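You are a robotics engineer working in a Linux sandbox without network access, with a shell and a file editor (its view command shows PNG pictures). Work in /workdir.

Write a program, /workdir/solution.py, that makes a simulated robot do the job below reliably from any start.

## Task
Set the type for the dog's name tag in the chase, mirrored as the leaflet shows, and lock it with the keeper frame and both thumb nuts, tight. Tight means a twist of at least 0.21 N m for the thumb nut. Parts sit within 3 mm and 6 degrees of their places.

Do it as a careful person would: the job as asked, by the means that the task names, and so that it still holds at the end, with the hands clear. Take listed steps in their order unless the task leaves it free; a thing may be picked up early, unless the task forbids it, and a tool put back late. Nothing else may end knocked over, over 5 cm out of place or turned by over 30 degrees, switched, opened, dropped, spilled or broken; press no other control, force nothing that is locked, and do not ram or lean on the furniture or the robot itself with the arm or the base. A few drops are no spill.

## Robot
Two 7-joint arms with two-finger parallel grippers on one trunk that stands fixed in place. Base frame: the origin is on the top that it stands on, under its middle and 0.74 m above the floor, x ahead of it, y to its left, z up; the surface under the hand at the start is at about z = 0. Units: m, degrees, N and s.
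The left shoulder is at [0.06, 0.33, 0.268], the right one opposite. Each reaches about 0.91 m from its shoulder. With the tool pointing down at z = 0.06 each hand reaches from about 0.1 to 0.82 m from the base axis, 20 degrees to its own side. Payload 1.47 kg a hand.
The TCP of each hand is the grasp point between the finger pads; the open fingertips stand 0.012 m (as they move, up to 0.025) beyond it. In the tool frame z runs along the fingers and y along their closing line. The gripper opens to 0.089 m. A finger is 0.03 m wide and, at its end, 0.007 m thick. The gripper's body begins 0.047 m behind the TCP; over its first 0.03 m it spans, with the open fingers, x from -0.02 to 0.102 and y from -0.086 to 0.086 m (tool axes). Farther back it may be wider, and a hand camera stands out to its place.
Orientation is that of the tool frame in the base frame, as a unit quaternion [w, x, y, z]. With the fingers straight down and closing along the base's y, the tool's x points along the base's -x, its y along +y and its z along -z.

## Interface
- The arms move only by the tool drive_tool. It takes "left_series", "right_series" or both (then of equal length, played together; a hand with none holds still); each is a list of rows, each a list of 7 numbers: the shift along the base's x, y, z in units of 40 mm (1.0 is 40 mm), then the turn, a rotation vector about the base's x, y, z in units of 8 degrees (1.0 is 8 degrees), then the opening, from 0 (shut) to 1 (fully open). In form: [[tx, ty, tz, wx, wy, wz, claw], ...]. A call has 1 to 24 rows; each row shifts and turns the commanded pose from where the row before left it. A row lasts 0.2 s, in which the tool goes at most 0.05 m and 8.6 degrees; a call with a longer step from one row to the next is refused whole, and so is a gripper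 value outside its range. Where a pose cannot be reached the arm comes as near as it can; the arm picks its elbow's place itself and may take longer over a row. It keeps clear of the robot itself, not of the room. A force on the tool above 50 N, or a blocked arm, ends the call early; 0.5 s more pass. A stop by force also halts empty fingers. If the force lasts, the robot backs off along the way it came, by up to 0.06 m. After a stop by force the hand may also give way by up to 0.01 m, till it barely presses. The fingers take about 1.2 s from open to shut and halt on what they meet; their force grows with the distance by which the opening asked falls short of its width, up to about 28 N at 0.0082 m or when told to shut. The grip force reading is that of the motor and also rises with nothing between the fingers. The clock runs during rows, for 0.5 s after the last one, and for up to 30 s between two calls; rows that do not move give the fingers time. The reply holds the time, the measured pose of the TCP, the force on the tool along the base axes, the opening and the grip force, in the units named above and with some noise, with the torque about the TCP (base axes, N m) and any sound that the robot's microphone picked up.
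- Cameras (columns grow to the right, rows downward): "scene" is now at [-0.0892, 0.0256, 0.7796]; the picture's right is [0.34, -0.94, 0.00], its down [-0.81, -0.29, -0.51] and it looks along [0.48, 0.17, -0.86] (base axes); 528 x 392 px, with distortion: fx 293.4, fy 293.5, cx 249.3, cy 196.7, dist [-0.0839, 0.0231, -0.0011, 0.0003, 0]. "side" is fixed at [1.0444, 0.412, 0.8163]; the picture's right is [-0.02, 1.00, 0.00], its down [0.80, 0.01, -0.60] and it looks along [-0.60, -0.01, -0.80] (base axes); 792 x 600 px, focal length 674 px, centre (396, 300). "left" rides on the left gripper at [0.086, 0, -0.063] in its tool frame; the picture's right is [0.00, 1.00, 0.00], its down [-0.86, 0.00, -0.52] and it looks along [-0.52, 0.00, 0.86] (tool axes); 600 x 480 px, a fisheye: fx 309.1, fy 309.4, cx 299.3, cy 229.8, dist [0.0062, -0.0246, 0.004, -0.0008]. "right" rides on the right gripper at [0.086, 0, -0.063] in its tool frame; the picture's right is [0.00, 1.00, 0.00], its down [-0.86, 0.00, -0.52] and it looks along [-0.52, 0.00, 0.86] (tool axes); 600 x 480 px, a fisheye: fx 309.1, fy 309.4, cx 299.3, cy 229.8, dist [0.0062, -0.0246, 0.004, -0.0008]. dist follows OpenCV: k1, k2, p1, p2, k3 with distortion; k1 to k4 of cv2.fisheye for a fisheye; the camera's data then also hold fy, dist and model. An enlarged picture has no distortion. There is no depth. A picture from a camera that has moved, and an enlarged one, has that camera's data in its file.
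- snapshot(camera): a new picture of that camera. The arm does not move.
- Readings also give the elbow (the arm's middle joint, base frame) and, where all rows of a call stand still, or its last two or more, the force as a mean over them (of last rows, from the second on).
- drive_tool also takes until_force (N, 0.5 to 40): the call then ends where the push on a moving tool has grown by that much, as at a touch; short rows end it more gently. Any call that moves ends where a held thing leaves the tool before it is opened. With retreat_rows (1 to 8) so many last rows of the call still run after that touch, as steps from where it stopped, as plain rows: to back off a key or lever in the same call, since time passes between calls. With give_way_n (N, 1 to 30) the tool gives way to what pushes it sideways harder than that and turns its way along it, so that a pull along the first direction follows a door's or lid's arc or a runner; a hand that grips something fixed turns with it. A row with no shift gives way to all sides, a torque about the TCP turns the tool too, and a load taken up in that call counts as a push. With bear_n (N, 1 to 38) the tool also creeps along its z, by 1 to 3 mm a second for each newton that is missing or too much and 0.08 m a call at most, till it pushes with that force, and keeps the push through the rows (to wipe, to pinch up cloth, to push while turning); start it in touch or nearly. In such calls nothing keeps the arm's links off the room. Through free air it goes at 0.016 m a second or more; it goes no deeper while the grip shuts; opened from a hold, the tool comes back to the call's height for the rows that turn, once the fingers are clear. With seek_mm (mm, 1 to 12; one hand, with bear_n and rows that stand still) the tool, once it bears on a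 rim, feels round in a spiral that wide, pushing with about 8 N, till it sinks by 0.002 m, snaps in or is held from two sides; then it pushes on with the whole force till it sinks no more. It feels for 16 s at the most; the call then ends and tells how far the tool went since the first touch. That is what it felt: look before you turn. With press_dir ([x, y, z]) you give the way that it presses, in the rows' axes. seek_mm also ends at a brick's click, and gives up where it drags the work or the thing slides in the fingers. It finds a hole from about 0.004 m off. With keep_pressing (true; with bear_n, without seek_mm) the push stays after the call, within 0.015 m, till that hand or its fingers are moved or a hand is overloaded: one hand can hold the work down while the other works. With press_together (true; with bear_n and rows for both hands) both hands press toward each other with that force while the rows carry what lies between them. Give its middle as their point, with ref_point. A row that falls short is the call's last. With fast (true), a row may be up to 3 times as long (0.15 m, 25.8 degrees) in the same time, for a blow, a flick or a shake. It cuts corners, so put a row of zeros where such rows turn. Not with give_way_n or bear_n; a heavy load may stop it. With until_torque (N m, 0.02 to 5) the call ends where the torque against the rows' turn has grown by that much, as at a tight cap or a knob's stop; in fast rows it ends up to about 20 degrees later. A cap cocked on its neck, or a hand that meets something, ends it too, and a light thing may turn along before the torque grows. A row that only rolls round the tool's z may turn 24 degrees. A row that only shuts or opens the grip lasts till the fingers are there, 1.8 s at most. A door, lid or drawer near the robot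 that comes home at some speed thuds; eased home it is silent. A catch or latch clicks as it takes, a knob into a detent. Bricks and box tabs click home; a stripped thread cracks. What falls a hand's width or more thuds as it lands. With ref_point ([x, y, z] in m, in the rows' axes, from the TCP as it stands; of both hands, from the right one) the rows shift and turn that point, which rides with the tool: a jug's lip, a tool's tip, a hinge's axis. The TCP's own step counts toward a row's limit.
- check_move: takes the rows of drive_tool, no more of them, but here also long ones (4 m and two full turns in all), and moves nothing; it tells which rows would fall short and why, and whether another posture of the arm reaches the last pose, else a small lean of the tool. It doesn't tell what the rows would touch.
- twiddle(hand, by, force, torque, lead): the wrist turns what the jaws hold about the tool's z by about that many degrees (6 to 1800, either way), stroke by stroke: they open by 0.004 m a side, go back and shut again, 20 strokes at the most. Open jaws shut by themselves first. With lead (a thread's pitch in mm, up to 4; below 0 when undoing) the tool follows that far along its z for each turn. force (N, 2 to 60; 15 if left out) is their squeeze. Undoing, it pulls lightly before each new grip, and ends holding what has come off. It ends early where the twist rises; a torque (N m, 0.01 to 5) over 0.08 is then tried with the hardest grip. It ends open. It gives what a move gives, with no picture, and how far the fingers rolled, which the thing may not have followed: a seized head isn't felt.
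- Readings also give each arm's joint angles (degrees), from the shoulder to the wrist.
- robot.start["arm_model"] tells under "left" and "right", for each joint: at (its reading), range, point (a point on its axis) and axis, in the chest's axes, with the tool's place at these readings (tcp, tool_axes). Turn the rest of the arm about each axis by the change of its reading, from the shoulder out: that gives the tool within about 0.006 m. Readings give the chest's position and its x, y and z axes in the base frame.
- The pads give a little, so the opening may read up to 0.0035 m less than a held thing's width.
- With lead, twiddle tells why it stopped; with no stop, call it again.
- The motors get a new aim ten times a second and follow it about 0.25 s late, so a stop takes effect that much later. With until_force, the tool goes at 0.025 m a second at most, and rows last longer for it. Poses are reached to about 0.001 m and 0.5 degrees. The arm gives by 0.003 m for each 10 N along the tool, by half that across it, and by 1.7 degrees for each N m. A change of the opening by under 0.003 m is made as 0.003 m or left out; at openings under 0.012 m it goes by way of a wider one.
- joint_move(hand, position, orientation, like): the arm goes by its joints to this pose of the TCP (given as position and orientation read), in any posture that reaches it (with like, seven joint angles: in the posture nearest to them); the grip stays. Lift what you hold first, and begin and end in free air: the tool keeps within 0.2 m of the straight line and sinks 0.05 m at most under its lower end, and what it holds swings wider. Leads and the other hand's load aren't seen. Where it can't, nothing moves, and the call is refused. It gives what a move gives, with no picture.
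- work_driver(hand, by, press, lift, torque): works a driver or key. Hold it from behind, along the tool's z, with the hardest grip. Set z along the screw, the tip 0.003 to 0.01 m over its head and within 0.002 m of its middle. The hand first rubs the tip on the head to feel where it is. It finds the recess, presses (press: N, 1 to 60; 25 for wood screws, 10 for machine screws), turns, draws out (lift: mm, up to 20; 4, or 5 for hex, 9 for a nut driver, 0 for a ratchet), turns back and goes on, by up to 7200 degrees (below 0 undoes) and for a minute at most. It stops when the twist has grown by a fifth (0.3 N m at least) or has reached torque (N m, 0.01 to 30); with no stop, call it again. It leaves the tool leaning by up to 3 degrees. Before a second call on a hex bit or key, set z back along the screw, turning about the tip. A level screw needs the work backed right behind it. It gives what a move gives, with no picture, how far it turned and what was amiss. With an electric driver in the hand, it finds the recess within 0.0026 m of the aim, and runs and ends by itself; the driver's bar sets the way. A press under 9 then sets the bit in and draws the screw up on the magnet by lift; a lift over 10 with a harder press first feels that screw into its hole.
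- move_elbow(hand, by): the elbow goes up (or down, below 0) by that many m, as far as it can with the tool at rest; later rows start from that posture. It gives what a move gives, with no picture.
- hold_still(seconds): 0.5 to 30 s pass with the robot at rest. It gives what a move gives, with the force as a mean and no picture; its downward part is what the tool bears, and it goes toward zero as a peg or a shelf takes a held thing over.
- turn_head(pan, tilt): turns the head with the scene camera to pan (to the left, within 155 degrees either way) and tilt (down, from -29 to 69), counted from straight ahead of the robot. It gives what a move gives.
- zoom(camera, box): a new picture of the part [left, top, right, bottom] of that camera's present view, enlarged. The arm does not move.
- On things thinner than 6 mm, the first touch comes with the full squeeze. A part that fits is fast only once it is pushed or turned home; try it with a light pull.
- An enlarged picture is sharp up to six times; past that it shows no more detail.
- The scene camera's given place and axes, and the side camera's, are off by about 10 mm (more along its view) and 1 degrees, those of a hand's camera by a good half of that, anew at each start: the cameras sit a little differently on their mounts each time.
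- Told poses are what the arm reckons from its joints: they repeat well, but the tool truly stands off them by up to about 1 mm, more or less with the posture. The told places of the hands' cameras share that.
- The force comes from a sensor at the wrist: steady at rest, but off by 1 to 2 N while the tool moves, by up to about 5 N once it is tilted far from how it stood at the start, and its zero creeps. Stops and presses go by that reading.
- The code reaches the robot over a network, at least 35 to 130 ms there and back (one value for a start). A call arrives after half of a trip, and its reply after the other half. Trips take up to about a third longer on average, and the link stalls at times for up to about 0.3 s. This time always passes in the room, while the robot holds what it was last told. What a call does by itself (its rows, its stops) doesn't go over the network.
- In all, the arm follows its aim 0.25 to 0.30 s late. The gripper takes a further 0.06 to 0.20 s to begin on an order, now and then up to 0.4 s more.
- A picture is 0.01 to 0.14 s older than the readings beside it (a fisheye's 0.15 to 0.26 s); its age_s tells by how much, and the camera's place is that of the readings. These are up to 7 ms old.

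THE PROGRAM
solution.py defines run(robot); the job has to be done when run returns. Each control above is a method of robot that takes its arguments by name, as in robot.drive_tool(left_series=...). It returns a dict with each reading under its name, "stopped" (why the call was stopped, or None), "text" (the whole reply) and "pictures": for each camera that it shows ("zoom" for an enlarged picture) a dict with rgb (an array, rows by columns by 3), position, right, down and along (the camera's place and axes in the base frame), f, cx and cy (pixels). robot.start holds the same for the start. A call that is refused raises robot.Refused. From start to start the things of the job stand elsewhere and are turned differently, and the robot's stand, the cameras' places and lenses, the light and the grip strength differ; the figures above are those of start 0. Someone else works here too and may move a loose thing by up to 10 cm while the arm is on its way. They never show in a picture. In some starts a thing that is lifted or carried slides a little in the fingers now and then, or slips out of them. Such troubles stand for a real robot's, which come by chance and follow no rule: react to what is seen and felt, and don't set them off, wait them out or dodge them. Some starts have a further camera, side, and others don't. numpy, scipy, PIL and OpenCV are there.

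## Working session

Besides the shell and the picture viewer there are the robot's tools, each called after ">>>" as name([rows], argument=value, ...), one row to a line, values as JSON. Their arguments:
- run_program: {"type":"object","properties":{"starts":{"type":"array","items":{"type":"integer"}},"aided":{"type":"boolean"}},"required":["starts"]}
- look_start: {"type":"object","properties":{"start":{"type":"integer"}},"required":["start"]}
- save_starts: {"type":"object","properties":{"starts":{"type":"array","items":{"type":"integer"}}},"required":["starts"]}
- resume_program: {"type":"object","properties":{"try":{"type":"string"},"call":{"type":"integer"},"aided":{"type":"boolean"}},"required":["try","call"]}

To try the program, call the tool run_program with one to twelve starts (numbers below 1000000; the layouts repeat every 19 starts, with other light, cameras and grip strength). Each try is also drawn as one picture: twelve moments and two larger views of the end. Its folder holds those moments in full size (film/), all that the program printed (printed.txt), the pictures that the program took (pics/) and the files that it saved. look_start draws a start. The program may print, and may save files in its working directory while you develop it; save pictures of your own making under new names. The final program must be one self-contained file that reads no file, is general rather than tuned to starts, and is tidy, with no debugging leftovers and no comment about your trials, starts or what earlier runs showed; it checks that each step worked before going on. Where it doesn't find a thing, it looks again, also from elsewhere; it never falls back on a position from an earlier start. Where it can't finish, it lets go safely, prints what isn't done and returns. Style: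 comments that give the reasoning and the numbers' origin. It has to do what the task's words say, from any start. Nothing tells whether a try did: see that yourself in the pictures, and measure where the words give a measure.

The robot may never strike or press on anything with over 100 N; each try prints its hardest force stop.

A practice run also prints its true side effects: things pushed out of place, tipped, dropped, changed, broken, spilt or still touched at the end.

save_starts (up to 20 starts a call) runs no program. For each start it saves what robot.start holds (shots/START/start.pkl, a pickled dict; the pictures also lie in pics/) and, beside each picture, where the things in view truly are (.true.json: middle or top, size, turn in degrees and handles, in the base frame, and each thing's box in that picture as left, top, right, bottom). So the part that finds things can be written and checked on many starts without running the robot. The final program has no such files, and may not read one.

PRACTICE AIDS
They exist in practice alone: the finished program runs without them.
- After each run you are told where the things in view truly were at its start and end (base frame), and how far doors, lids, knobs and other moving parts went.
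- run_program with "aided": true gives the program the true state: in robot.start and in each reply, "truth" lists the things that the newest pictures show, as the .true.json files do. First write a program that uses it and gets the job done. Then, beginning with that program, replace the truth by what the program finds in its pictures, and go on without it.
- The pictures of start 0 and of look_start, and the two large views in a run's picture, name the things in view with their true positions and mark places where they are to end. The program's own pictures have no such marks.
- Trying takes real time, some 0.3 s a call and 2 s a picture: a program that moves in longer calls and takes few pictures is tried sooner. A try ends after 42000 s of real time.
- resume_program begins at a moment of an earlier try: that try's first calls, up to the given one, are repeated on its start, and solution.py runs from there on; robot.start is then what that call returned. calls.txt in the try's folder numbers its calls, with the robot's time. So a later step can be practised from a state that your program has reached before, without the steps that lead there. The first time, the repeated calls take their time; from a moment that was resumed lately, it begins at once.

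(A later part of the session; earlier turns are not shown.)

```bash
cd /workdir; cat src/a_core.py src/b_arm.py
```

```text
"""Set the name tag's type in the chase and lock it with the keeper and both nuts.

Lengths are in mm and angles in degrees; metres appear only in the robot's calls.
A pose is a 4 x 4 matrix in the base frame.
"""
from functools import cached_property
from itertools import product

import cv2
import numpy as np
from scipy.ndimage import gaussian_filter1d
from scipy.optimize import least_squares
from scipy.spatial import ConvexHull
from scipy.spatial.transform import Rotation


class Trouble(Exception):
    """A step did not work; the caller may look again and retry."""


# ---------------------------------------------------------------- poses

def shift(x=0.0, y=0.0, z=0.0):
    pose = np.eye(4)
    pose[:3, 3] = x, y, z
    return pose


def turn(x=0.0, y=0.0, z=0.0):
    """The pose that turns by this rotation vector."""
    pose = np.eye(4)
    pose[:3, :3] = cv2.Rodrigues(np.radians([float(x), float(y), float(z)]))[0]
    return pose


def level(x, y, z=0.0, yaw=0.0):
    return shift(x, y, z) @ turn(z=yaw)


def inverse(pose):
    return np.linalg.inv(pose)


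def apply(pose, points):
    return np.asarray(points, float) @ pose[:3, :3].T + pose[:3, 3]


def yaw_of(pose):
    return np.degrees(np.arctan2(pose[1, 0], pose[0, 0]))


def wrap(angle):
    return (angle + 180.0) % 360.0 - 180.0


def step_between(a, b):
    """Shift and rotation vector, both in base axes, that lead from pose a to pose b."""
    spin = Rotation.from_matrix(b[:3, :3] @ a[:3, :3].T).as_rotvec(degrees=True)
    return b[:3, 3] - a[:3, 3], spin


def apart(a, b):
    """Distance of two poses along the table."""
    return np.hypot(*(a[:2, 3] - b[:2, 3]))


def is_near(a, b, distance, angle):
    move, spin = step_between(a, b)
    return np.linalg.norm(move) < distance and np.linalg.norm(spin) < angle


def grid(xs, ys, zs):
    return np.array([(x, y, z) for x in xs for y in ys for z in zs], float)


DOWN = turn(x=180)  # the tool pointing down, its camera on the +x side


# ---------------------------------------------------------------- pictures

class View:
    """A picture together with its camera's pose (x right, y down, z along)."""

    def __init__(self, picture):
        self.rgb = np.asarray(picture['rgb'], np.float32)
        self.focal = np.array([picture['f'], picture.get('fy', picture['f'])])
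        self.centre = np.array([picture['cx'], picture['cy']]) - 0.5
        self.lens, self.dist = picture.get('model'), picture.get('dist')
        self.pose = shift(*np.asarray(picture['position']) * 1000)
        axes = np.array([picture[k] for k in ('right', 'down', 'along')]).T
        self.pose[:3, :3] = Rotation.from_matrix(axes).as_matrix()
        self.screens = []  # solids known to stand in the picture

    @cached_property
    def masks(self):
        """Which pixels have the colour of the table, of brass, of the keeper and of the stripe.
        Hues are log(red / green) and log(blue / green), less the same for the green table,
        which takes out the camera's colour cast and the shadows."""
        smooth = np.log(cv2.GaussianBlur(self.rgb, (0, 0), 1.0) + 8)
        hue = smooth[..., ::2] - smooth[..., 1:2]
        greenness = -hue.max(2)
        hue -= np.median(hue[greenness >= np.percentile(greenness, 85)], axis=0)
        red, blue = hue.transpose(2, 0, 1)
        masks = {'table': (np.abs(red) < 0.13) & (np.abs(blue) < 0.25) & (red + blue < 0.2),
                 'brass': (red > 0.15) & (red < 0.75) & (red - blue > 0.4),
                 'blue': (blue > 0.35) & (blue - red > 0.55),
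                 'red': (red > 0.5) & (blue > -0.08)}
        return {name: mask.astype(np.float32) for name, mask in masks.items()}

    def project(self, points):
        local = (np.asarray(points, float) - self.pose[:3, 3]) @ self.pose[:3, :3]
        xy = local[..., :2] / np.maximum(local[..., 2:], 1.0)
        r2 = (xy ** 2).sum(-1, keepdims=True) + 1e-12
        if self.lens == 'fisheye':
            t = np.arctan(np.sqrt(r2))
            xy = xy / np.sqrt(r2) * t * np.polyval([*self.dist[::-1], 1], t * t)
        elif self.dist is not None:
            k1, k2, p1, p2, k3 = self.dist
            skew = 2 * (p2 * xy[..., :1] + p1 * xy[..., 1:])
            xy = xy * (np.polyval([k3, k2, k1, 1], r2) + skew) + r2 * [p2, p1]
        return xy * self.focal + self.centre

    def shows(self, pixels, margin=2):
        size = np.array(self.rgb.shape[1::-1])
        return ((pixels >= margin) & (pixels <= size - 1 - margin)).all(-1)

    def sees(self, points):
        """Which points no known solid hides."""
        hidden = [solid.hides(self.pose[:3, 3], points) for solid in self.screens]
        return ~np.any([np.zeros(len(points), bool), *hidden], 0)

    def sample(self, pixels, image=None):
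        """Values at an (n, m, 2) array of pixel positions; 0 outside the picture."""
        image = self.rgb if image is None else image
        return cv2.remap(image, pixels.astype(np.float32), None, cv2.INTER_LINEAR)

    def scale(self, point):
        """Pixels per mm at a point."""
        return self.focal[0] / max((point - self.pose[:3, 3]) @ self.pose[:3, 2], 1.0)

    def flat(self, plane, half, per_mm, image=None):
        """The square of +-half about a pose, seen squarely: columns run along its x,
        rows along its y, and the pose's origin is the middle pixel."""
        image = self.rgb if image is None else image
        ticks = np.arange(-round(half * per_mm), round(half * per_mm) + 1) / per_mm
        x, y = np.meshgrid(ticks, ticks)
        shrink = self.scale(plane[:3, 3]) / per_mm
        if shrink > 1.5:
            image = cv2.GaussianBlur(image, (0, 0), min(0.35 * shrink, 8))
        return self.sample(self.project(apply(plane, np.dstack([x, y, 0 * x]))), image)

    def box_round(self, points, pad):
        """The zoom box that holds these points, or None if they are out of view."""
        pixels, size = self.project(points), np.array(self.rgb.shape[1::-1])
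        low = np.clip(pixels.min(0) - pad, 0, size)
        high = np.clip(pixels.max(0) + pad, 0, size)
        return [int(v) for v in (*low, *high)] if (high - low).min() >= 12 else None


def lines(*segments):
    """Edge model from (start, end, count): rows of a point and the edge's direction."""
    rows = []
    for start, end, count in segments:
        start, along = np.array(start, float), np.subtract(end, start)
        for t in np.linspace(0.06, 0.94, count):
            rows.append([*(start + t * along), *(along / np.linalg.norm(along))])
    return np.array(rows)


def rectangle(half_x, half_y, z, along, across):
    corners = [(-half_x, -half_y, z), (half_x, -half_y, z), (half_x, half_y, z), (-half_x, half_y, z)]
    return lines(*[(corners[i], corners[(i + 1) % 4], across if i % 2 else along) for i in range(4)])


def circle(radius, z, count, x=0.0):
    a = np.arange(count) * 2 * np.pi / count
    return np.c_[x + radius * np.cos(a), radius * np.sin(a), z + 0 * a, -np.sin(a), np.cos(a), 0 * a]


def drawn(view, pose, model):
    """A model in a picture: its pixels, and the directions along and across its edges."""
    pixels = view.project(apply(pose, model[:, :3]))
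    along = view.project(apply(pose, model[:, :3] + 0.2 * model[:, 3:])) - pixels
    along /= np.linalg.norm(along, axis=1, keepdims=True) + 1e-9
    return pixels, along, along[:, ::-1] * [-1, 1]


def likeliest(view, pose, model, changes, blur):
    """Of some changes to a pose, the one that lays the model best on the picture's edges.
    blur (mm) suits the spacing of the changes."""
    normal = drawn(view, pose, model)[2]
    sigma = max(blur * view.scale(apply(pose, model[:, :3].mean(0))), 0.8)
    smooth = cv2.GaussianBlur(np.log(view.rgb + 12), (0, 0), sigma)
    pixels = view.project(np.array([apply(pose @ change, model[:, :3]) for change in changes]))
    slope = sum(view.sample(pixels, np.gradient(smooth, axis=1 - k)) * normal[:, k, None] for k in (0, 1))
    return pose @ changes[np.tanh(8 * sigma * np.linalg.norm(slope, axis=2)).sum(1).argmax()]


def find_edges(view, pose, model, reach):
    """For each model point, the sharpest colour step within reach (mm) across its edge.
    Gives the pixels found, the edges' normals in the picture and which were found."""
    pixels, along, normal = drawn(view, pose, model)
    span = np.clip(reach * view.scale(apply(pose, model[:, :3].mean(0))), 2.0, 60.0)
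    offsets = np.arange(-span - 2, span + 2.01, 0.25)
    across = pixels[:, None] + normal[:, None] * offsets[:, None]
    profile = np.mean([view.sample(across + k * along[:, None]) for k in range(-2, 3)], 0)
    slope = 4 * np.linalg.norm(gaussian_filter1d(profile, 4, axis=1, order=1), axis=2)
    rows, peak = np.arange(len(model)), 8 + slope[:, 8:-8].argmax(1)
    before, top, after = (slope[rows, peak + k] for k in (-1, 0, 1))
    fine = np.clip(0.5 * (before - after) / np.minimum(before - 2 * top + after, -1e-6), -1, 1)
    # 2 grey levels a pixel stands clear of the cameras' grain.
    found = (top > 2) & (top >= before) & (top >= after)
    found &= view.shows(across[:, 0]) & view.shows(across[:, -1])
    return pixels + normal * (offsets[peak] + 0.25 * fine)[:, None], normal, found


def fit_edges(sightings, pose, spread, reaches):
    """Fit a pose to the edges in one or more (view, model) pairs.

    spread holds how far the pose may be off along and about its own axes; 0 keeps
    that axis fixed. Gives the pose and the share of model points that lie on an edge.
    """
    spread = np.array(spread, float)
    free = spread > 0

    def posed(x):
        d = np.zeros(6)
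        d[free] = x * spread[free]
        return pose @ shift(*d[:3]) @ turn(*d[3:])

    def misses(x):
        moved = posed(x)
        return np.concatenate([
            ((view.project(apply(moved, model[:, :3])) - pixels) * normal).sum(1)[found] / unit
            for (view, model), (pixels, normal, found), unit in zip(sightings, edges, units)])

    # An edge is good to about 0.6 pixels, or to 0.1 mm where it is rounded.
    units = [max(0.6, 0.1 * view.scale(apply(pose, model[:, :3].mean(0)))) for view, model in sightings]
    x = np.zeros(free.sum())
    for i, reach in enumerate(reaches):
        edges = [find_edges(view, posed(x), model, reach) for view, model in sightings]
        x = least_squares(lambda v: np.r_[misses(v), v], x, loss='cauchy' if i else 'soft_l1').x
    return posed(x), (np.abs(misses(x)) < 2.5).sum() / sum(len(model) for _, model in sightings)


# ---------------------------------------------------------------- arms and hands

FULL_OPENING = 88.8
CAMERA_MOUNT = np.array([[0, -0.8554, -0.5180, 86], [1, 0, 0, 0],
                         [0, -0.5180, 0.8554, -63], [0, 0, 0, 1]])  # as given, in the tool frame


def tip_reach(opening):
    """How far the fingertips stand beyond the TCP. They swing on 55 mm links, which
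    gives the stated 12 mm when open and 25 mm at most."""
    return np.sqrt(55 ** 2 - (opening / 2 - 8.9) ** 2) - 30.0


def finger_edges(opening, side):
    """Outline of one finger in the tool frame, as measured in its camera's pictures:
    the pad's end and far edge, the plate's outer edge and its near corner.
    Also gives each point's way out of the finger."""
    model = lines(((-10, 0, -0.5), (10, 0, -0.5), 14), ((-14.8, 0, -34), (-14.8, 0, -6), 20),
                  ((15.58, 6.93, -11), (15.58, 6.93, -5), 8), ((15.37, 2.8, -1.35), (15.37, 5.6, -1.35), 8))
    model[:, 1:3] += opening / 2 - 0.08, 0.982 * tip_reach(opening) - 1.6
    outward = np.array([[0, -1, 0]] * 34 + [[0, 1, 0]] * 8 + [[0.7, 0, 0.7]] * 8)
    return model * [1, side, 1, 1, side, 1], outward * [1, side, 1]


class Kinematics:
    """The arm's model from robot.start. Postures keep joint 3 at zero, so the elbow stays
    above the line from shoulder to wrist and each pose has just one posture."""

    def __init__(self, start, side):
        model = start['arm_model'][side]
        chest = shift(*np.array(start['chest position']) * 1000)
        chest[:3, :3] = np.array(start['chest axes']).T
        self.at, self.range = np.array(model['at']), np.array(model['range'])
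        self.points = apply(chest, np.array(model['point']) * 1000)
        self.axes = np.array(model['axis']) @ chest[:3, :3].T
        self.axes /= np.linalg.norm(self.axes, axis=1, keepdims=True)
        tool = shift(*np.array(model['tcp']) * 1000)
        tool[:3, :3] = np.array(model['tool_axes']).T
        self.tool = chest @ tool
        self.shoulder = self.points[0]

    def forward(self, joints):
        """The tool's pose, and a point on each joint's axis and that axis."""
        rot, offset = np.eye(3), np.zeros(3)
        points, axes = np.empty((7, 3)), np.empty((7, 3))
        for i, angle in enumerate(np.radians(joints - self.at)):
            points[i], axes[i] = rot @ self.points[i] + offset, rot @ self.axes[i]
            rot = rot @ cv2.Rodrigues(self.axes[i] * angle)[0]
            offset = points[i] - rot @ self.points[i]
        moved = shift(*offset)
        moved[:3, :3] = rot
        return moved @ self.tool, points, axes

    def solve(self, pose):
        """The posture for a pose, or None if it lacks room to the joints' ends, to the
        stretched elbow (joint 4 near 23) or to the straight wrist (joint 6 near 0)."""
        wrist = apply(pose, [0, 0, -247]) - self.shoulder
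        if np.linalg.norm(wrist) > 730:
            return None
        heading = np.degrees(np.arctan2(wrist[1], wrist[0])) * np.sign(self.axes[0, 2])
        joints, used = np.array([heading, 0, 0, 110, 0, 70, 0]), [0, 1, 3, 4, 5]
        for _ in range(30):
            tool, points, axes = self.forward(joints)
            miss = np.r_[pose[:3, 3] - tool[:3, 3], 200 * (pose[:3, 2] - tool[:3, 2])]
            if np.linalg.norm(miss) < 0.5:
                break
            jacobian = np.c_[np.cross(axes, tool[:3, 3] - points), 200 * np.cross(axes, tool[:3, 2])][used]
            step = np.degrees(np.linalg.solve(jacobian @ jacobian.T + 20 * np.eye(5), jacobian @ miss))
            joints[used] += step * min(1, 25 / np.abs(step).max())
        else:
            return None
        joints[6] = step_between(tool, pose)[1] @ axes[6]
        inside = (joints > self.range[:, 0] + 4).all() and (joints < self.range[:, 1] - 4).all()
        return joints if inside and joints[3] > 36 and joints[5] > 10 else None


class Hand:
    """One arm with its gripper and its camera."""

    def __init__(self, robot, side):
        self.robot, self.side = robot, side
        self.kinematics = Kinematics(robot.start, side)
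        self.opening_asked = FULL_OPENING
        self.read(robot.start)
        self.lens = View(robot.snapshot(camera=side)['pictures'][side])
        self.mount = CAMERA_MOUNT

    def read(self, reply):
        w, x, y, z = reply[self.side + '_orientation']
        self.pose = shift(*np.array(reply[self.side + '_position']) * 1000)
        self.pose[:3, :3] = Rotation.from_quat([x, y, z, w]).as_matrix()
        self.joints = np.array(reply[self.side + '_joint angles'], float)
        self.opening = reply[self.side + '_grip_width'] * 1000
        self.force = np.array(reply.get(self.side + '_mean force', reply[self.side + '_ft_force']))
        self.torque = np.array(reply[self.side + '_torque'])
        self.stopped = reply['stopped']
        return reply

    def rows(self, start, end, speed=150.0, spin=35.0):
        """Rows of 0.2 s for a straight move at these speeds (mm and degrees a second)."""
        move, rot = step_between(start, end)
        count = int(max(np.linalg.norm(move) / speed, np.linalg.norm(rot) / spin) / 0.2) + 1
        row = [*(move / count / 40), *(rot / count / 8), self.opening_asked / FULL_OPENING]
        return [[float(v) for v in row]] * count

    def drive(self, rows, **options):
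        for i in range(0, len(rows), 24):
            self.read(self.robot.drive_tool(**{self.side + '_series': rows[i:i + 24]}, **options))
            if self.stopped:
                break

    def rest(self, count=2):
        self.drive(self.rows(self.pose, self.pose) * count)

    def grip(self, opening):
        if opening != self.opening_asked:
            self.opening_asked = opening
            self.rest()

    def move(self, *poses, speed=150.0, **options):
        """Straight lines through these poses. True unless the robot stopped on the way.
        Two still rows let the arm, which lags by 0.3 s, settle before it is read."""
        rows = [row for a, b in zip((self.pose, *poses), poses) for row in self.rows(a, b, speed)]
        self.drive(rows + self.rows(self.pose, self.pose) * 2, **options)
        return not self.stopped

    def roll(self, angle, spin=115.0, sink=0.0, **options):
        """Turn the upright tool clockwise, as seen from above; joint 7 falls by as much."""
        count = int(abs(angle) / spin / 0.2) + 1
        axis = self.pose[:3, 2] / count
        row = [*(axis * sink / 40), *(axis * angle / 8), self.opening_asked / FULL_OPENING]
        self.drive([[float(v) for v in row]] * count + self.rows(self.pose, self.pose) * 2, **options)

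    def can_move(self, *poses):
        """Whether the robot, by its own model of itself, can go through these poses."""
        rows = [self.rows(a, b, 1e5, 1e5)[0] for a, b in zip((self.pose, *poses), poses)]
        return 'fall short' not in self.robot.check_move(**{self.side + '_series': rows})['text']

    def swing(self, joints, pose=None):
        """Go to a posture by the joints."""
        pose = self.kinematics.forward(joints)[0] if pose is None else pose
        x, y, z, w = Rotation.from_matrix(pose[:3, :3]).as_quat().tolist()
        self.read(self.robot.joint_move(hand=self.side, position=(pose[:3, 3] / 1000).tolist(),
                                        orientation=[w, x, y, z], like=joints.tolist()))

    def look(self, points=None, pad=4):
        """An enlarged picture of these points, or the whole fisheye picture. The camera's
        told place wanders by 1 mm against the tool's, so it is taken from the tool's."""
        if points is None:
            view = View(self.robot.snapshot(camera=self.side)['pictures'][self.side])
        else:
            self.lens.pose = self.pose @ self.mount
            box = self.lens.box_round(points, pad)
            if box is None:
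                raise Trouble('the hand camera cannot see the place')
            view = View(self.robot.zoom(camera=self.side, box=box)['pictures']['zoom'])
        view.pose = self.pose @ self.mount
        return view

    def calibrate(self):
        """Find where the camera really sits (up to 12 mm off) from the fingers' outlines at
        two openings. Whatever it sees is then known relative to the fingers themselves."""
        self.mount, sightings, matches = CAMERA_MOUNT, [], []
        for opening, groups in ((FULL_OPENING, [(-1,), (1,)]), (30, [(-1, 1)])):
            self.grip(opening)
            for sides in groups:
                fingers = [finger_edges(self.opening, side) for side in sides]
                view = self.look(apply(self.pose, np.vstack([m[:, :3] for m, _ in fingers])), pad=32)
                view.pose = CAMERA_MOUNT
                for model, outward in fingers:
                    sightings.append((view, model))
                    matches.append(self.match_outline(view, model[:, :3], outward))

        def misses(d):
            return np.concatenate([(view.project(model[:, :3] + d) - pixels).ravel()
                                   for (view, model), pixels in zip(sightings, matches)])

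        rough = shift(*least_squares(misses, np.zeros(3), loss='soft_l1', f_scale=5).x)
        fingers, share = fit_edges(sightings, rough, [10, 10, 10, 1, 1, 1], [3, 1.5, 0.6, 0.3])
        self.mount = inverse(fingers) @ CAMERA_MOUNT
        return share

    @staticmethod
    def match_outline(view, points, outward):
        """Slide a finger's outline over the picture to where it has black inside only."""
        value = view.rgb.max(2).astype(float)
        black, light = np.percentile(value, [15, 70])
        dark = cv2.GaussianBlur(np.clip(1.5 - 2 * (value - black) / (light - black + 1), 0, 1), (0, 0), 3)
        slides = grid(range(-180, 181, 3), range(-180, 181, 3), [0])[:, None, :2]
        inner, outer = (view.sample(view.project(points + k * outward) + slides, dark) for k in (-1, 1))
        seen = view.shows(view.project(points + outward) + slides)
        return view.project(points) + slides[((inner - outer) * seen).sum(1).argmax()]
```

```bash
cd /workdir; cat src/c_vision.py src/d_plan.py
```

```text
# ---------------------------------------------------------------- the parts
# Sizes were measured in enlarged hand-camera pictures and by touch. A loose part's frame
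# lies in the middle of its underside. The chase's lies in the middle of its top, with x
# along the slot and the red FRONT stripe toward -y; a set block has the chase's axes.

ROW = ('bone', 'E', 'L', 'P', 'A', 'M', 'paw')  # the leaflet's order, seen from the front
WIDTH = {'bone': 25, 'E': 15.5, 'L': 14, 'P': 17, 'A': 19, 'M': 21, 'paw': 22, 'T': 18}
BLOCK_HEIGHT, BODY_DEPTH, FOOT_DEPTH, FOOT_HEIGHT = 35.6, 21.7, 25.7, 9.6
CHASE_HEIGHT, HALF_LENGTH, SLOT_LENGTH, SLOT_DEPTH = 22.0, 113.25, 135.5, 10.0
STUD_X, STUD_HEIGHT, PITCH = 99.75, 22.0, 1.0
KEEPER_WIDTH, KEEPER_HEIGHT, REST_HEIGHT = 50.0, 8.0, 12.0
NUT_WIDTH, NUT_HEIGHT = 28.0, 14.0

# The raised, mirrored faces as strokes with round ends: (radius, corner, corner, ...).
GLYPHS = {
    'E': [(1.5, (-4.2, 6.8), (4.2, 6.8), (4.2, -6.8), (-4.2, -6.8)), (1.5, (-3.05, 0), (4.2, 0))],
    'L': [(1.5, (3.7, 6.8), (3.7, -6.8), (-3.7, -6.8))],
    'P': [(1.5, (4.55, -6.8), (4.55, 6.8), (-0.6, 6.8), (-2.5, 6.3), (-3.85, 4.9), (-4.35, 3.0),
           (-3.85, 1.15), (-2.5, -0.25), (-0.6, -0.75), (4.55, -0.75))],
    'A': [(1.5, (-5.8, -6.8), (0, 6.8), (5.8, -6.8)), (1.5, (-4, -2.8), (4, -2.8))],
    'M': [(1.5, (-6.55, -6.8), (-6.55, 6.8), (0, -3.0), (6.55, 6.8), (6.55, -6.8))],
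    'T': [(1.5, (-5.15, 6.8), (5.15, 6.8)), (1.5, (0, 6.8), (0, -6.8))],
    'bone': [(3.1, (-6.85, 0), (6.85, 0))] + [(3.07, (x, y), (x, y)) for x in (-6.85, 6.85) for y in (-2.2, 2.2)],
    'paw': [(r, (s * x, y), (s * x, y)) for s in (-1, 1)
            for r, x, y in ((2.3, 2.64, 6.8), (2.2, 6.5, 2.0), (3.85, 0, -1.55), (3.1, 2.85, -4.65))],
}


def glyph_distance(name, xy):
    """Distance from a glyph's outline, below zero inside it."""
    best = np.full(xy.shape[:-1], np.inf)
    for radius, *corners in GLYPHS[name]:
        for a, b in zip(np.array(corners), np.array(corners[1:])):
            t = np.clip((xy - a) @ (b - a) / ((b - a) @ (b - a) + 1e-9), 0, 1)
            best = np.minimum(best, np.linalg.norm(xy - a - t[..., None] * (b - a), axis=-1) - radius)
    return best


def face_pattern(name, per_mm):
    """Points on the top of a block or nut, and how bright each one is."""
    half = (9, 9) if name == 'nut' else (WIDTH[name] / 2 - 0.7, BODY_DEPTH / 2 - 0.6)
    xy = np.dstack(np.meshgrid(*[np.arange(-int(h * per_mm), int(h * per_mm) + 1) / per_mm for h in half]))
    inside = np.linalg.norm(xy, axis=2) - 3.3 if name == 'nut' else -glyph_distance(name, xy)
    return xy, np.clip(0.5 + inside / 1.2, 0, 1).astype(np.float32)


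def glyph_edges(name):
    xy = face_pattern(name, 10)[0]
    distance = glyph_distance(name, xy)
    contours = cv2.findContours((distance < 0).astype(np.uint8), cv2.RETR_LIST, cv2.CHAIN_APPROX_NONE)[0]
    col, row = np.vstack([c[::8, 0] for c in contours]).T
    normal = np.dstack(np.gradient(distance, 0.1)[::-1])[row, col]
    points = xy[row, col] - normal * distance[row, col, None]
    model = np.c_[points, np.full(len(row), BLOCK_HEIGHT), -normal[:, 1], normal[:, 0], 0 * row]
    return model[np.linalg.norm(normal, axis=1) > 0.97]  # leaves out the inner corners


EDGES = {name: glyph_edges(name) for name in GLYPHS}
EDGES['nut'] = np.vstack([circle(3.3, NUT_HEIGHT, 24), circle(13.2, NUT_HEIGHT, 48)])
EDGES['keeper'] = np.vstack([rectangle(HALF_LENGTH, KEEPER_WIDTH / 2, KEEPER_HEIGHT, 36, 10),
                             rectangle(68.4, 11.8, KEEPER_HEIGHT, 20, 8),
                             circle(3.6, KEEPER_HEIGHT, 8, STUD_X), circle(3.6, KEEPER_HEIGHT, 8, -STUD_X)])
EDGES['chase'] = np.vstack([rectangle(HALF_LENGTH, 35, 0, 40, 14),
                            lines(((-50, -28.1, 0), (50, -28.1, 0), 24), ((-50, -29, 0), (-50, -34, 0), 5),
                                  ((50, -29, 0), (50, -34, 0), 5))])


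def size_of(name):
    if name in GLYPHS:
        return WIDTH[name], FOOT_DEPTH, BLOCK_HEIGHT
    return (NUT_WIDTH, NUT_WIDTH, NUT_HEIGHT) if name == 'nut' else (2 * HALF_LENGTH, KEEPER_WIDTH, KEEPER_HEIGHT)


def corners_of(name, pose, margin=0.0):
    x, y, z = size_of(name)
    return apply(pose, grid([-x / 2 - margin, x / 2 + margin], [-y / 2 - margin, y / 2 + margin], [0, z]))


def place_in_row(name):
    """A block's pose in the chase's frame. The row is packed from the slot's left end,
    which leaves 2 mm of play for the last block."""
    before = sum(WIDTH[other] for other in ROW[:ROW.index(name)])
    return shift(before + WIDTH[name] / 2 - SLOT_LENGTH / 2, 0, -SLOT_DEPTH)


class Part:
    """A loose thing and where it was last seen."""

    def __init__(self, name, pose, score=1.0):
        self.name, self.pose, self.score = name, pose, score


# ---------------------------------------------------------------- finding them

def blobs(mask, plane, per_mm, close=1.0):
    """The patches of a mask made by View.flat: (pose, length, width, area) of each."""
    size = 2 * int(close * per_mm) + 1
    mask = cv2.morphologyEx((mask > 0.5).astype(np.uint8), cv2.MORPH_CLOSE, np.ones((size, size)))
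    for contour in cv2.findContours(mask, cv2.RETR_EXTERNAL, cv2.CHAIN_APPROX_SIMPLE)[0]:
        middle, (a, b), angle = cv2.minAreaRect(contour)
        x, y = (np.array(middle) - len(mask) // 2) / per_mm
        yield (plane @ level(x, y, 0, angle if a >= b else angle + 90), max(a, b) / per_mm,
               min(a, b) / per_mm, cv2.contourArea(contour) / per_mm ** 2)


def peaks(image, floor, radius):
    """Local maxima of a View.flat image, strongest first, in pixels from its middle."""
    image = image.copy()
    while True:
        _, value, _, spot = cv2.minMaxLoc(image)
        if value < floor:
            return
        cv2.circle(image, spot, int(radius), -1.0, -1)
        yield np.array(spot) - len(image) // 2, value


def share_in(view, mask, points):
    return float(view.sample(view.project(points)[None], mask).mean())


PATTERNS = {name: face_pattern(name, 1.5)[1] for name in (*GLYPHS, 'nut')}


def read_glyph(view, plane, half=26):
    """The glyph that best matches near a plane's origin: score, name and its face's pose."""
    wide = view.flat(plane, 1.42 * half, 1.5, view.rgb[..., :2].mean(2))
    middle, keep = len(wide) // 2, int(half * 1.5)
    best = (-1.0, None, None)
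    for angle in range(0, 360, 6):
        turned = cv2.warpAffine(wide, cv2.getRotationMatrix2D((middle, middle), angle, 1), wide.shape)
        turned = turned[middle - keep:middle + keep + 1, middle - keep:middle + keep + 1]
        for name in GLYPHS:
            match = cv2.matchTemplate(turned, PATTERNS[name], cv2.TM_CCOEFF_NORMED)
            _, score, _, spot = cv2.minMaxLoc(match)
            if score > best[0]:
                x, y = (np.array(spot) - np.array(match.shape[::-1]) // 2) / 1.5
                best = score, name, plane @ turn(z=angle) @ shift(x, y)
    return best


def find_blocks(view, centre, half):
    """Standing blocks. The leather tag bears the same signs, but on brown, not on black,
    and has no brass sides; so brass is looked for first and then read."""
    masks, plane = view.masks, level(*centre, BLOCK_HEIGHT)
    brass = cv2.GaussianBlur(view.flat(plane @ shift(z=-6), half, 1.0, masks['brass']), (0, 0), 8)
    brass[brass < cv2.dilate(brass, np.ones((15, 15)))] = 0
    for spot, _ in peaks(brass, 0.25, 22):
        near = plane @ shift(*spot)
        if share_in(view, masks['brass'], apply(near, circle(42, -10, 24)[:, :3])) > 0.45:
            continue  # the wooden floor
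        score, name, face = read_glyph(view, near)
        xy, bright = face_pattern(name, 1.0)
        colours = view.sample(view.project(apply(face, np.dstack([xy, 0 * bright]))))
        ground, sign = np.median(colours[bright < 0.1], 0), np.median(colours[bright > 0.9], 0)
        if score > 0.78 and (ground[0] + 8) / (ground[1] + 8) < 1.25 * (sign[0] + 8) / (sign[1] + 8):
            yield Part(name, face @ shift(z=-BLOCK_HEIGHT), score)


def find_nuts(view, centre, half):
    """A nut is a grey disc with a black hole, and table round it."""
    masks, plane = view.masks, level(*centre, NUT_HEIGHT)
    grey = view.rgb.mean(2)
    match = cv2.matchTemplate(view.flat(plane, half + 9, 1.5, grey), PATTERNS['nut'], cv2.TM_CCOEFF_NORMED)
    for spot, score in peaks(match, 0.8, 20):
        top = plane @ shift(*spot / 1.5)
        hole, disc, around = (apply(top, circle(r, z, 24)[:, :3]) for r, z in ((1, 0), (9.5, 0), (23, -7)))
        coloured = sum(share_in(view, masks[m], disc) for m in ('table', 'blue', 'red', 'brass'))
        if (share_in(view, grey, hole) < 0.6 * share_in(view, grey, disc) and coloured < 0.3
                and share_in(view, masks['table'], around) > 0.45):
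            yield Part('nut', top @ shift(z=-NUT_HEIGHT), score)


def find_keeper(view, centre, half):
    """The keeper is the one long blue thing. An end may be out of sight, so its edges
    decide where it lies along its length, and whether on its rest or on the table."""
    plane = level(*centre, REST_HEIGHT + KEEPER_HEIGHT)
    for pose, length, width, _ in blobs(view.flat(plane, half, 1.0, view.masks['blue']), plane, 1.0, 4):
        if 150 < length < 260 and 40 < width < 75:
            slack = max(HALF_LENGTH - length / 2, 0) + 16
            eye = apply(inverse(pose), view.pose[:3, 3])
            changes = [shift(x, y, -KEEPER_HEIGHT) @ shift(*(-eye * drop / eye[2]))
                       for x, y, drop in grid(np.arange(-slack, slack, 1.5), [-4, -2, 0, 2, 4], [0, REST_HEIGHT])]
            yield Part('keeper', likeliest(view, pose, EDGES['keeper'], changes, 0.8), 1.0 if length > 205 else 0.9)


def scan(view, centre, half):
    """All loose parts that a picture shows within a square on the table."""
    return [*find_blocks(view, centre, half), *find_nuts(view, centre, half)]


def find_chase(view, centre, half):
    """The chase's pose from its red stripe; the grey body lies behind the stripe."""
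    masks, plane = view.masks, level(*centre, CHASE_HEIGHT)
    body, beyond = grid(range(-100, 101, 20), [-20, 0, 25], [0]), grid(range(-100, 101, 20), [-55, 65], [0])
    best, found = 1.2, None
    for stripe, length, width, _ in blobs(view.flat(plane, half, 1.0, masks['red']), plane, 1.0):
        if 80 < length < 120 and width < 22:
            for flip in (0, 180):
                pose = stripe @ turn(z=flip) @ shift(y=31.5)
                score = (1 - share_in(view, masks['table'] + masks['brass'], apply(pose, body))
                         + share_in(view, masks['table'], apply(pose, beyond)))
                if score > best:
                    best, found = score, pose
    return found


def find_leaflet(views, guess, reach, spin):
    """The easel's pose, within reach and spin of a guess: the middle of the sheet's lower
    edge, with y pointing behind it. The sheet (420 wide, rising 265 over 134) is laid
    where it has most paper just inside its outline and table just outside."""
    contrasts = []
    for view in views:
        table, grey = view.masks['table'], view.rgb.mean(2)
        paper = np.clip(grey / np.median(grey[table > 0]) - 0.5, 0, 1) * (1 - table)
        contrasts.append(cv2.GaussianBlur(paper - table, (0, 0), 1.0))
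    slope = np.array([[1, 0, 0], [0, 134 / 297, 265 / 297], [0, 0, 0]])

    def best(pose, reach, step, spin, spin_step):
        inner = np.vstack([grid(range(-200, 201, 25), [step], [0]),
                           grid([step - 210, 210 - step], range(20, 291, 30), [0])]) @ slope
        outer = np.vstack([grid(range(-200, 201, 25), [-step], [0]),
                           grid([-step - 210, 210 + step], range(10, 131, 30), [0]) @ slope])
        ticks = np.arange(-reach, reach + 1, step)
        spots, options = grid(ticks, ticks, [0])[:, None] + pose[:3, 3], []
        for yaw in yaw_of(pose) + np.arange(-spin, spin + 0.1, spin_step):
            value = sum(sign * view.sample(view.project(apply(turn(z=yaw), points) + spots), contrast).mean(1)
                        for view, contrast in zip(views, contrasts) for sign, points in ((1, inner), (-1, outer)))
            options.append((value.max(), *spots[value.argmax(), 0, :2], yaw))
        value, x, y, yaw = max(options)
        return value, level(x, y, 0, yaw)

    value, pose = best(guess, reach, 10, spin, 3)
    return best(pose, 12, 4, 3, 1)[1] if value > 0.8 else None


def visible_edges(name, pose, view):
    """A part's edge model for one view. A glyph's walls are almost as bright as its
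    face, so edges whose wall is turned to the camera are left out."""
    if name == 'stud':  # its flat end, 4 mm across, and its two flanks
        x, y, _ = apply(inverse(pose), view.pose[:3, 3])
        flanks = [3 * side * np.array([-y, x]) / np.hypot(x, y) for side in (-1, 1)]
        return np.vstack([circle(2, STUD_HEIGHT, 20), lines(*[((*f, 10), (*f, 19), 14) for f in flanks])])
    model = EDGES[name]
    if name in GLYPHS:
        sight = apply(inverse(pose), view.pose[:3, 3]) - model[:, :3]
        return model[(sight[:, 0] * model[:, 4] - sight[:, 1] * model[:, 3]) < 0.12 * sight[:, 2]]
    return model


def refine(name, pose, views, spread, reaches):
    """Fit a part to those of its edges that the pictures show."""
    sightings = []
    for view in views:
        model = visible_edges(name, pose, view)
        points = apply(pose, model[:, :3])
        model = model[view.shows(view.project(points), 8) & view.sees(points)]
        if len(model) >= 10:
            sightings.append((view, model))
    return fit_edges(sightings, pose, spread, reaches) if sightings else (pose, 0.0)


def pinpoint(name, pose, view, reach):
    """Fit an upright part of known height that lies within reach of a pose."""
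    ticks = np.arange(-reach, reach + 0.1, 0.5)
    pose = likeliest(view, pose, visible_edges(name, pose, view), [shift(*d) for d in grid(ticks, ticks, [0])], 0.3)
    return refine(name, pose, [view], [1, 1, 0, 0, 0, 3 * (name not in ('nut', 'stud'))], [0.9, 0.5])


def track(name, tool, held, view):
    """Fit a part that may have slid between the pads: along them, or round the closing line."""
    pad = shift(z=16)
    changes = [inverse(held) @ shift(x, 0, z) @ pad @ turn(y=pitch) @ inverse(pad) @ held
               for x, z, pitch in grid(np.arange(-5, 5.1, 0.5), range(-4, 13), range(-20, 21, 2))]
    pose = likeliest(view, tool @ held, visible_edges(name, tool @ held, view), changes, 0.4)
    across = np.abs(held[1, :3]).round()
    return refine(name, pose, [view], [*(3 - 2.7 * across), *(4 * across)], [1.4, 0.8, 0.5])

# ---------------------------------------------------------------- keeping clear

FINGER_HALF = 15.6
RISE = 62.0        # a load lifted this far passes 14 mm over the set type, the tallest part
TRAVEL_FLOOR = 54.0


class Solid:
    """The convex hull of some points."""

    def __init__(self, points):
        self.planes = np.unique(ConvexHull(points).equations.round(5), axis=0)

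    def distance(self, points):
        return (points @ self.planes[:, :3].T + self.planes[:, 3]).max(1)

    def hides(self, eye, points, margin=1.0):
        """Which points have the solid between them and the eye."""
        outside = points @ self.planes[:, :3].T + self.planes[:, 3] - margin
        slope = (eye - points) @ self.planes[:, :3].T
        cut = -outside / np.where(slope == 0, 1e-9, slope)
        enters, leaves = np.where(slope < 0, cut, 0).max(1), np.where(slope >= 0, cut, 1).min(1)
        return np.maximum(enters, 0) < leaves


def box(pose, half_x, half_y, low, high):
    return Solid(apply(pose, grid([-half_x, half_x], [-half_y, half_y], [low, high])))


def post(x, y, radius, low, high, lean=0.0):
    rings = [circle(radius * 1.02, z, 16, dx)[:, :3] for z, dx in ((low, 0), (high, lean))]
    return Solid(np.vstack(rings) + [x, y, 0])


def easel(leaflet, margin):
    half = 210 + margin
    outline = (-margin, 0), (134 - margin, 265 + margin), (193 + margin, 265 + margin), (193 + margin, 0)
    return Solid(apply(leaflet, [(x, y, z) for x in (-half, half) for y, z in outline]))


def part_solid(part):
    if part.name == 'nut':
        return Solid(apply(part.pose, np.vstack([circle(14.3, z, 16)[:, :3] for z in (0, NUT_HEIGHT)])))
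    return Solid(corners_of(part.name, part.pose))


# The head's mast as the hand cameras show it: foot, neck, plate, flange and leaning pole.
MAST = [post(0, 0, 48, 0, 45), post(0, 0, 36, 0, 100), box(shift(), 70, 26, 88, 118),
        post(-82, 0, 31, 88, 126), post(0, 0, 16, 118, 720, lean=-160)]


def balls(points, radius):
    return np.c_[points, np.full(len(points), radius)]


# Gripper body, camera with its bracket, and the wrist behind them, in the tool frame.
HAND_BALLS = np.vstack([
    balls(grid([0], [-24, 0, 24], [-80, -110]), 38), balls(grid([0], [0], [-140, -170, -200, -230, -260]), 46),
    balls(grid([88], [0], [-65]), 25), balls(grid([72], [0], [-88]), 12), balls(grid([55], [0], [-108]), 12)])


def finger_balls(opening):
    """Both fingers with their links, in the tool frame."""
    y, tip = opening / 2, tip_reach(opening)
    one = np.vstack([
        balls(grid(np.linspace(-12.1, 12.1, 5), [y + 3.5], tip - np.array([3.5, 10, 20, 32])), 3.5),
        balls(grid([-5, 5], [y + 8], tip - np.array([12, 22, 32])), 4.5),
        balls(grid([-6, 6], [y + 14], [tip - 48]), 11), balls(grid([0], [y / 2 + 48], [tip - 72]), 17)])
    return np.vstack([one, one * [1, -1, 1, 1]])


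def finger_solids(tool, opening):
    ways = np.vstack([np.eye(3), -np.eye(3)])[:, None]
    return [Solid(apply(tool, (one[:, :3] + one[:, 3:] * ways).reshape(-1, 3)))
            for one in np.split(finger_balls(opening), 2)]


def load_balls(name, pose):
    """Points along a part's edges."""
    x, y, z = size_of(name)
    return balls(apply(pose, grid(np.linspace(-x / 2, x / 2, int(x / 15) + 2), [-y / 2, 0, y / 2], [0, z])), 0)


def carried(pose, spheres):
    return np.c_[apply(pose, spheres[:, :3]), spheres[:, 3]]


def arm_balls(points, axes):
    """Upper arm and forearm for the joint places that Kinematics.forward gives. The upper
    arm's housing stands 120 mm off toward the robot's middle, the elbow's 130 mm away."""
    shoulder, elbow, wrist = points[0], points[3], points[4]
    inward = -np.sign(shoulder[1]) * axes[1]
    bend = wrist + axes[4] * ((elbow - wrist) @ axes[4])
    return balls(np.vstack([
        np.linspace(shoulder, elbow, 6), np.linspace(bend, wrist, 7), wrist + np.outer([-50, 50], inward),
        np.linspace(shoulder, (shoulder + points[2]) / 2, 4) + 68 * inward,
        np.linspace(elbow, 0.7 * bend + 0.3 * wrist, 3) - 78 * inward]), 53)


def gap_to(solids, spheres):
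    return min([(s.distance(spheres[:, :3]) - spheres[:, 3]).min() for s in solids], default=np.inf)


def gap_between(a, b):
    return (np.linalg.norm(a[:, None, :3] - b[None, :, :3], axis=2) - a[:, 3:] - b[:, 3]).min()


def approach(tool, rise=RISE):
    """The way to a pose: from a hover along the tool's axis, the last 10 mm straight down."""
    above = shift(z=10) @ tool
    return above @ shift(z=(rise - 10) / tool[2, 2]), above, tool


class Room:
    """The tall things that the arms have to keep clear of, and the ways round them."""

    def __init__(self, hands):
        self.furniture, self.parked, self.other_arm = [], {}, {}
        self.bases = [post(*hand.kinematics.shoulder[:2], radius, 0, high)
                      for hand in hands for radius, high in ((64, 14), (48, 300))]
        for hand in hands:
            # Parked high and close in, an arm hides little from the head's camera.
            x, y, _ = hand.kinematics.shoulder
            self.parked[hand] = hand.kinematics.solve(level(x, y, 0, -20 * np.sign(y)) @ shift(270, 0, 600) @ DOWN)
        for hand, other in zip(hands, hands[::-1]):
            tool, points, axes = other.kinematics.forward(self.parked[other])
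            self.other_arm[hand] = np.vstack([arm_balls(points, axes), carried(tool, HAND_BALLS),
                                              carried(tool, finger_balls(FULL_OPENING))])

    def furnish(self, chase, leaflet, margin):
        """The easel, with a margin for how well it is known, and the walls: the chase is
        screwed down 555 mm from the one behind it and 815 mm from the one on its left."""
        self.furniture = [easel(leaflet, margin), box(chase @ shift(y=545 + 500), 2000, 500, -800, 2000),
                          box(chase @ shift(x=-805 - 500), 500, 2000, -800, 2000)]

    def gap(self, hand, joints, extra, floor=-np.inf):
        """The least gap of an arm in a posture to anything tall; extra holds the balls of
        the fingers and the load, which like the hand must stay above floor."""
        tool, points, axes = hand.kinematics.forward(joints)
        grip, arm = carried(tool, np.vstack([HAND_BALLS, extra])), arm_balls(points, axes)
        whole = np.vstack([grip, arm])
        return min(gap_to(self.bases, grip), gap_between(grip, arm[:6]), gap_to(MAST + self.furniture, whole),
                   gap_between(whole, self.other_arm[hand]), (grip[:, 2] - grip[:, 3]).min() - floor)

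    def access(self, hand, tool, fingers, load, solids, rise=RISE):
        """What it costs to take the fingers and their load to a pose and back among some
        low solids; infinite if it can't be done. Tight gaps and a stretched arm cost."""
        hover, above, _ = approach(tool, rise)
        grip = np.vstack([HAND_BALLS, fingers])
        way = [tool, *np.linspace(above, hover, 6)]
        low = gap_to(solids, np.vstack([carried(pose, grip) for pose in way]))
        if tool[2, 2] > -0.99:  # a leaning hand takes its load sideways too
            low = min(low, gap_to(solids, np.vstack([carried(pose, load) for pose in way[1:]])))
        on_table = carried(tool, HAND_BALLS)
        if low < 1.2 or (on_table[:, 2] - on_table[:, 3]).min() < 8:
            return np.inf
        ends = [hand.kinematics.solve(pose) for pose in (tool, hover)]
        if ends[0] is None or ends[1] is None or abs(ends[0][6] - ends[1][6]) > 90:
            return np.inf
        tall = min(self.gap(hand, q, np.vstack([fingers, load])) for q in np.linspace(*ends, 4))
        if tall < 6:
            return np.inf
        return (3 * max(8 - low, 0) + 1.5 * max(25 - tall, 0) + max(55 - ends[0][3], 0)
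                + max(abs(ends[0][6]) - 155, 0))

    def route(self, hand, goal, extra):
        """Postures that lead to goal by straight joint moves, or None."""
        start = hand.joints

        def gap(joints):
            return self.gap(hand, joints, extra, TRAVEL_FLOOR)

        def free(a, b):
            # Keep 12 mm, or what the ends themselves have.
            need = min(12, gap(a) - 1.5, gap(b) - 1.5)
            count = int(np.abs((b - a) * [2, 2, 2, 2, 1, 1, 0.5]).max() / 5) + 3
            return all(gap(q) >= need for q in np.linspace(a, b, count)[1:-1])

        def length(*path):
            return np.abs(np.diff(path, axis=0) * [1, 1, 1, 1, 0.5, 0.5, 0.3]).sum()

        if free(start, goal):
            return [goal]
        vias = []
        x, y, _ = hand.kinematics.shoulder
        for radius, z in product((200, 270, 350, 450, 560), (130, 220, 330, 450)):
            upright = hand.kinematics.solve(level(x + radius, y, z) @ DOWN)
            if upright is not None:
                for first, last in product((start[0], (start[0] + goal[0]) / 2, goal[0], self.parked[hand][0]),
                                           (start[6], (start[6] + goal[6]) / 2, goal[6])):
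                    vias.append(np.r_[first, upright[1:6], last])
        vias = sorted((q for q in vias if gap(q) > 15), key=lambda q: length(start, q, goal))
        near_start, near_goal = [], []
        for via in vias:
            leaves, arrives = free(start, via), free(via, goal)
            if leaves and arrives:
                return [via, goal]
            near_start += [via] * leaves
            near_goal += [via] * arrives
        for a, b in sorted(product(near_start, near_goal), key=lambda ab: length(start, *ab, goal))[:80]:
            if free(a, b):
                return [a, b, goal]
        return None


def hops(kinematics, start, goal):
    """Split a joint move so that each piece stays well within what joint_move allows
    (200 mm off the straight line, 50 mm under its lower end)."""
    path = np.array([kinematics.forward(q)[0][:3, 3] for q in np.linspace(start, goal, 9)])
    off_line = np.linalg.norm(path - np.linspace(path[0], path[-1], 9), axis=1).max()
    if off_line < 130 and path[:, 2].min() > min(path[0, 2], path[-1, 2]) - 30:
        return [goal]
    middle = (start + goal) / 2
    return hops(kinematics, start, middle) + hops(kinematics, middle, goal)


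# ---------------------------------------------------------------- grasps

class Grasp:
    """A way to hold a part. heading: where the camera is, in the part's frame. lean: about
    the closing line, above 0 with the camera up. offset: of the fingers along the heading."""

    def __init__(self, name, heading, lean=0.0, offset=0.0):
        self.name, self.key = name, (heading, lean, offset)
        if name in GLYPHS:
            # The fingertips stay 4 mm over the foot, and so over the chase.
            self.width, low = (BODY_DEPTH if heading % 180 == 0 else WIDTH[name] - 0.4), FOOT_HEIGHT + 4
        else:
            self.width, low = (NUT_WIDTH, 5.0) if name == 'nut' else (KEEPER_WIDTH, 2.0)
        self.opening = self.width + 11  # leaves a few mm a side, also beside a block's foot
        tip = tip_reach(self.width)
        tool = (turn(z=heading) @ shift(offset) @ DOWN @ turn(y=lean)
                @ shift(np.clip(lean / 4, -8, 8), 0, 6 - tip))
        lowest = (carried(tool, finger_balls(self.width))[:, 2] - 3.5).min()
        self.tool = shift(z=low - lowest) @ tool  # in the part's frame
        self.fingers = np.vstack([finger_balls(self.width), finger_balls(self.opening)])
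        self.load = load_balls(name, inverse(self.tool))
        self.cost = abs(lean) * 0.5 + abs(offset) * 0.3


def symmetries(name):
    """The turns that leave a part looking the same."""
    return {'nut': range(0, 360, 20), 'keeper': (0, 180), 'bone': (0, 180)}.get(name, (0,))


def fetching_grasps(name):
    """Every grasp that will do for moving a part to a handier spot."""
    leans = 0, 15, -15, 25, -25, 35, -33, 45
    if name in GLYPHS:
        return [Grasp(name, *key) for key in product((0, 90, 180, 270), leans, (0, -7, 7))]
    if name == 'nut':
        return [Grasp(name, 0, *key) for key in product(leans, (0, -7, 7))]
    return [Grasp(name, 0, *key) for key in product((0, 15, -15, 25, 35), (0, -25, -50, -75, 25, 50, 75))]


def setting_grasps(name):
    """Upright grasps with which a part can go into its place. The fingers are wider than
    a block and sink into its sides, so they must not overhang the block set before it:
    they end 1.5 mm short of that face and overhang the free side instead."""
    if name in ROW[1:]:
        offset = FINGER_HALF + 1.5 - WIDTH[name] / 2
        return [Grasp(name, 0, 0, offset), Grasp(name, 180, 0, -offset)]
    return [Grasp(name, 0)]
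```

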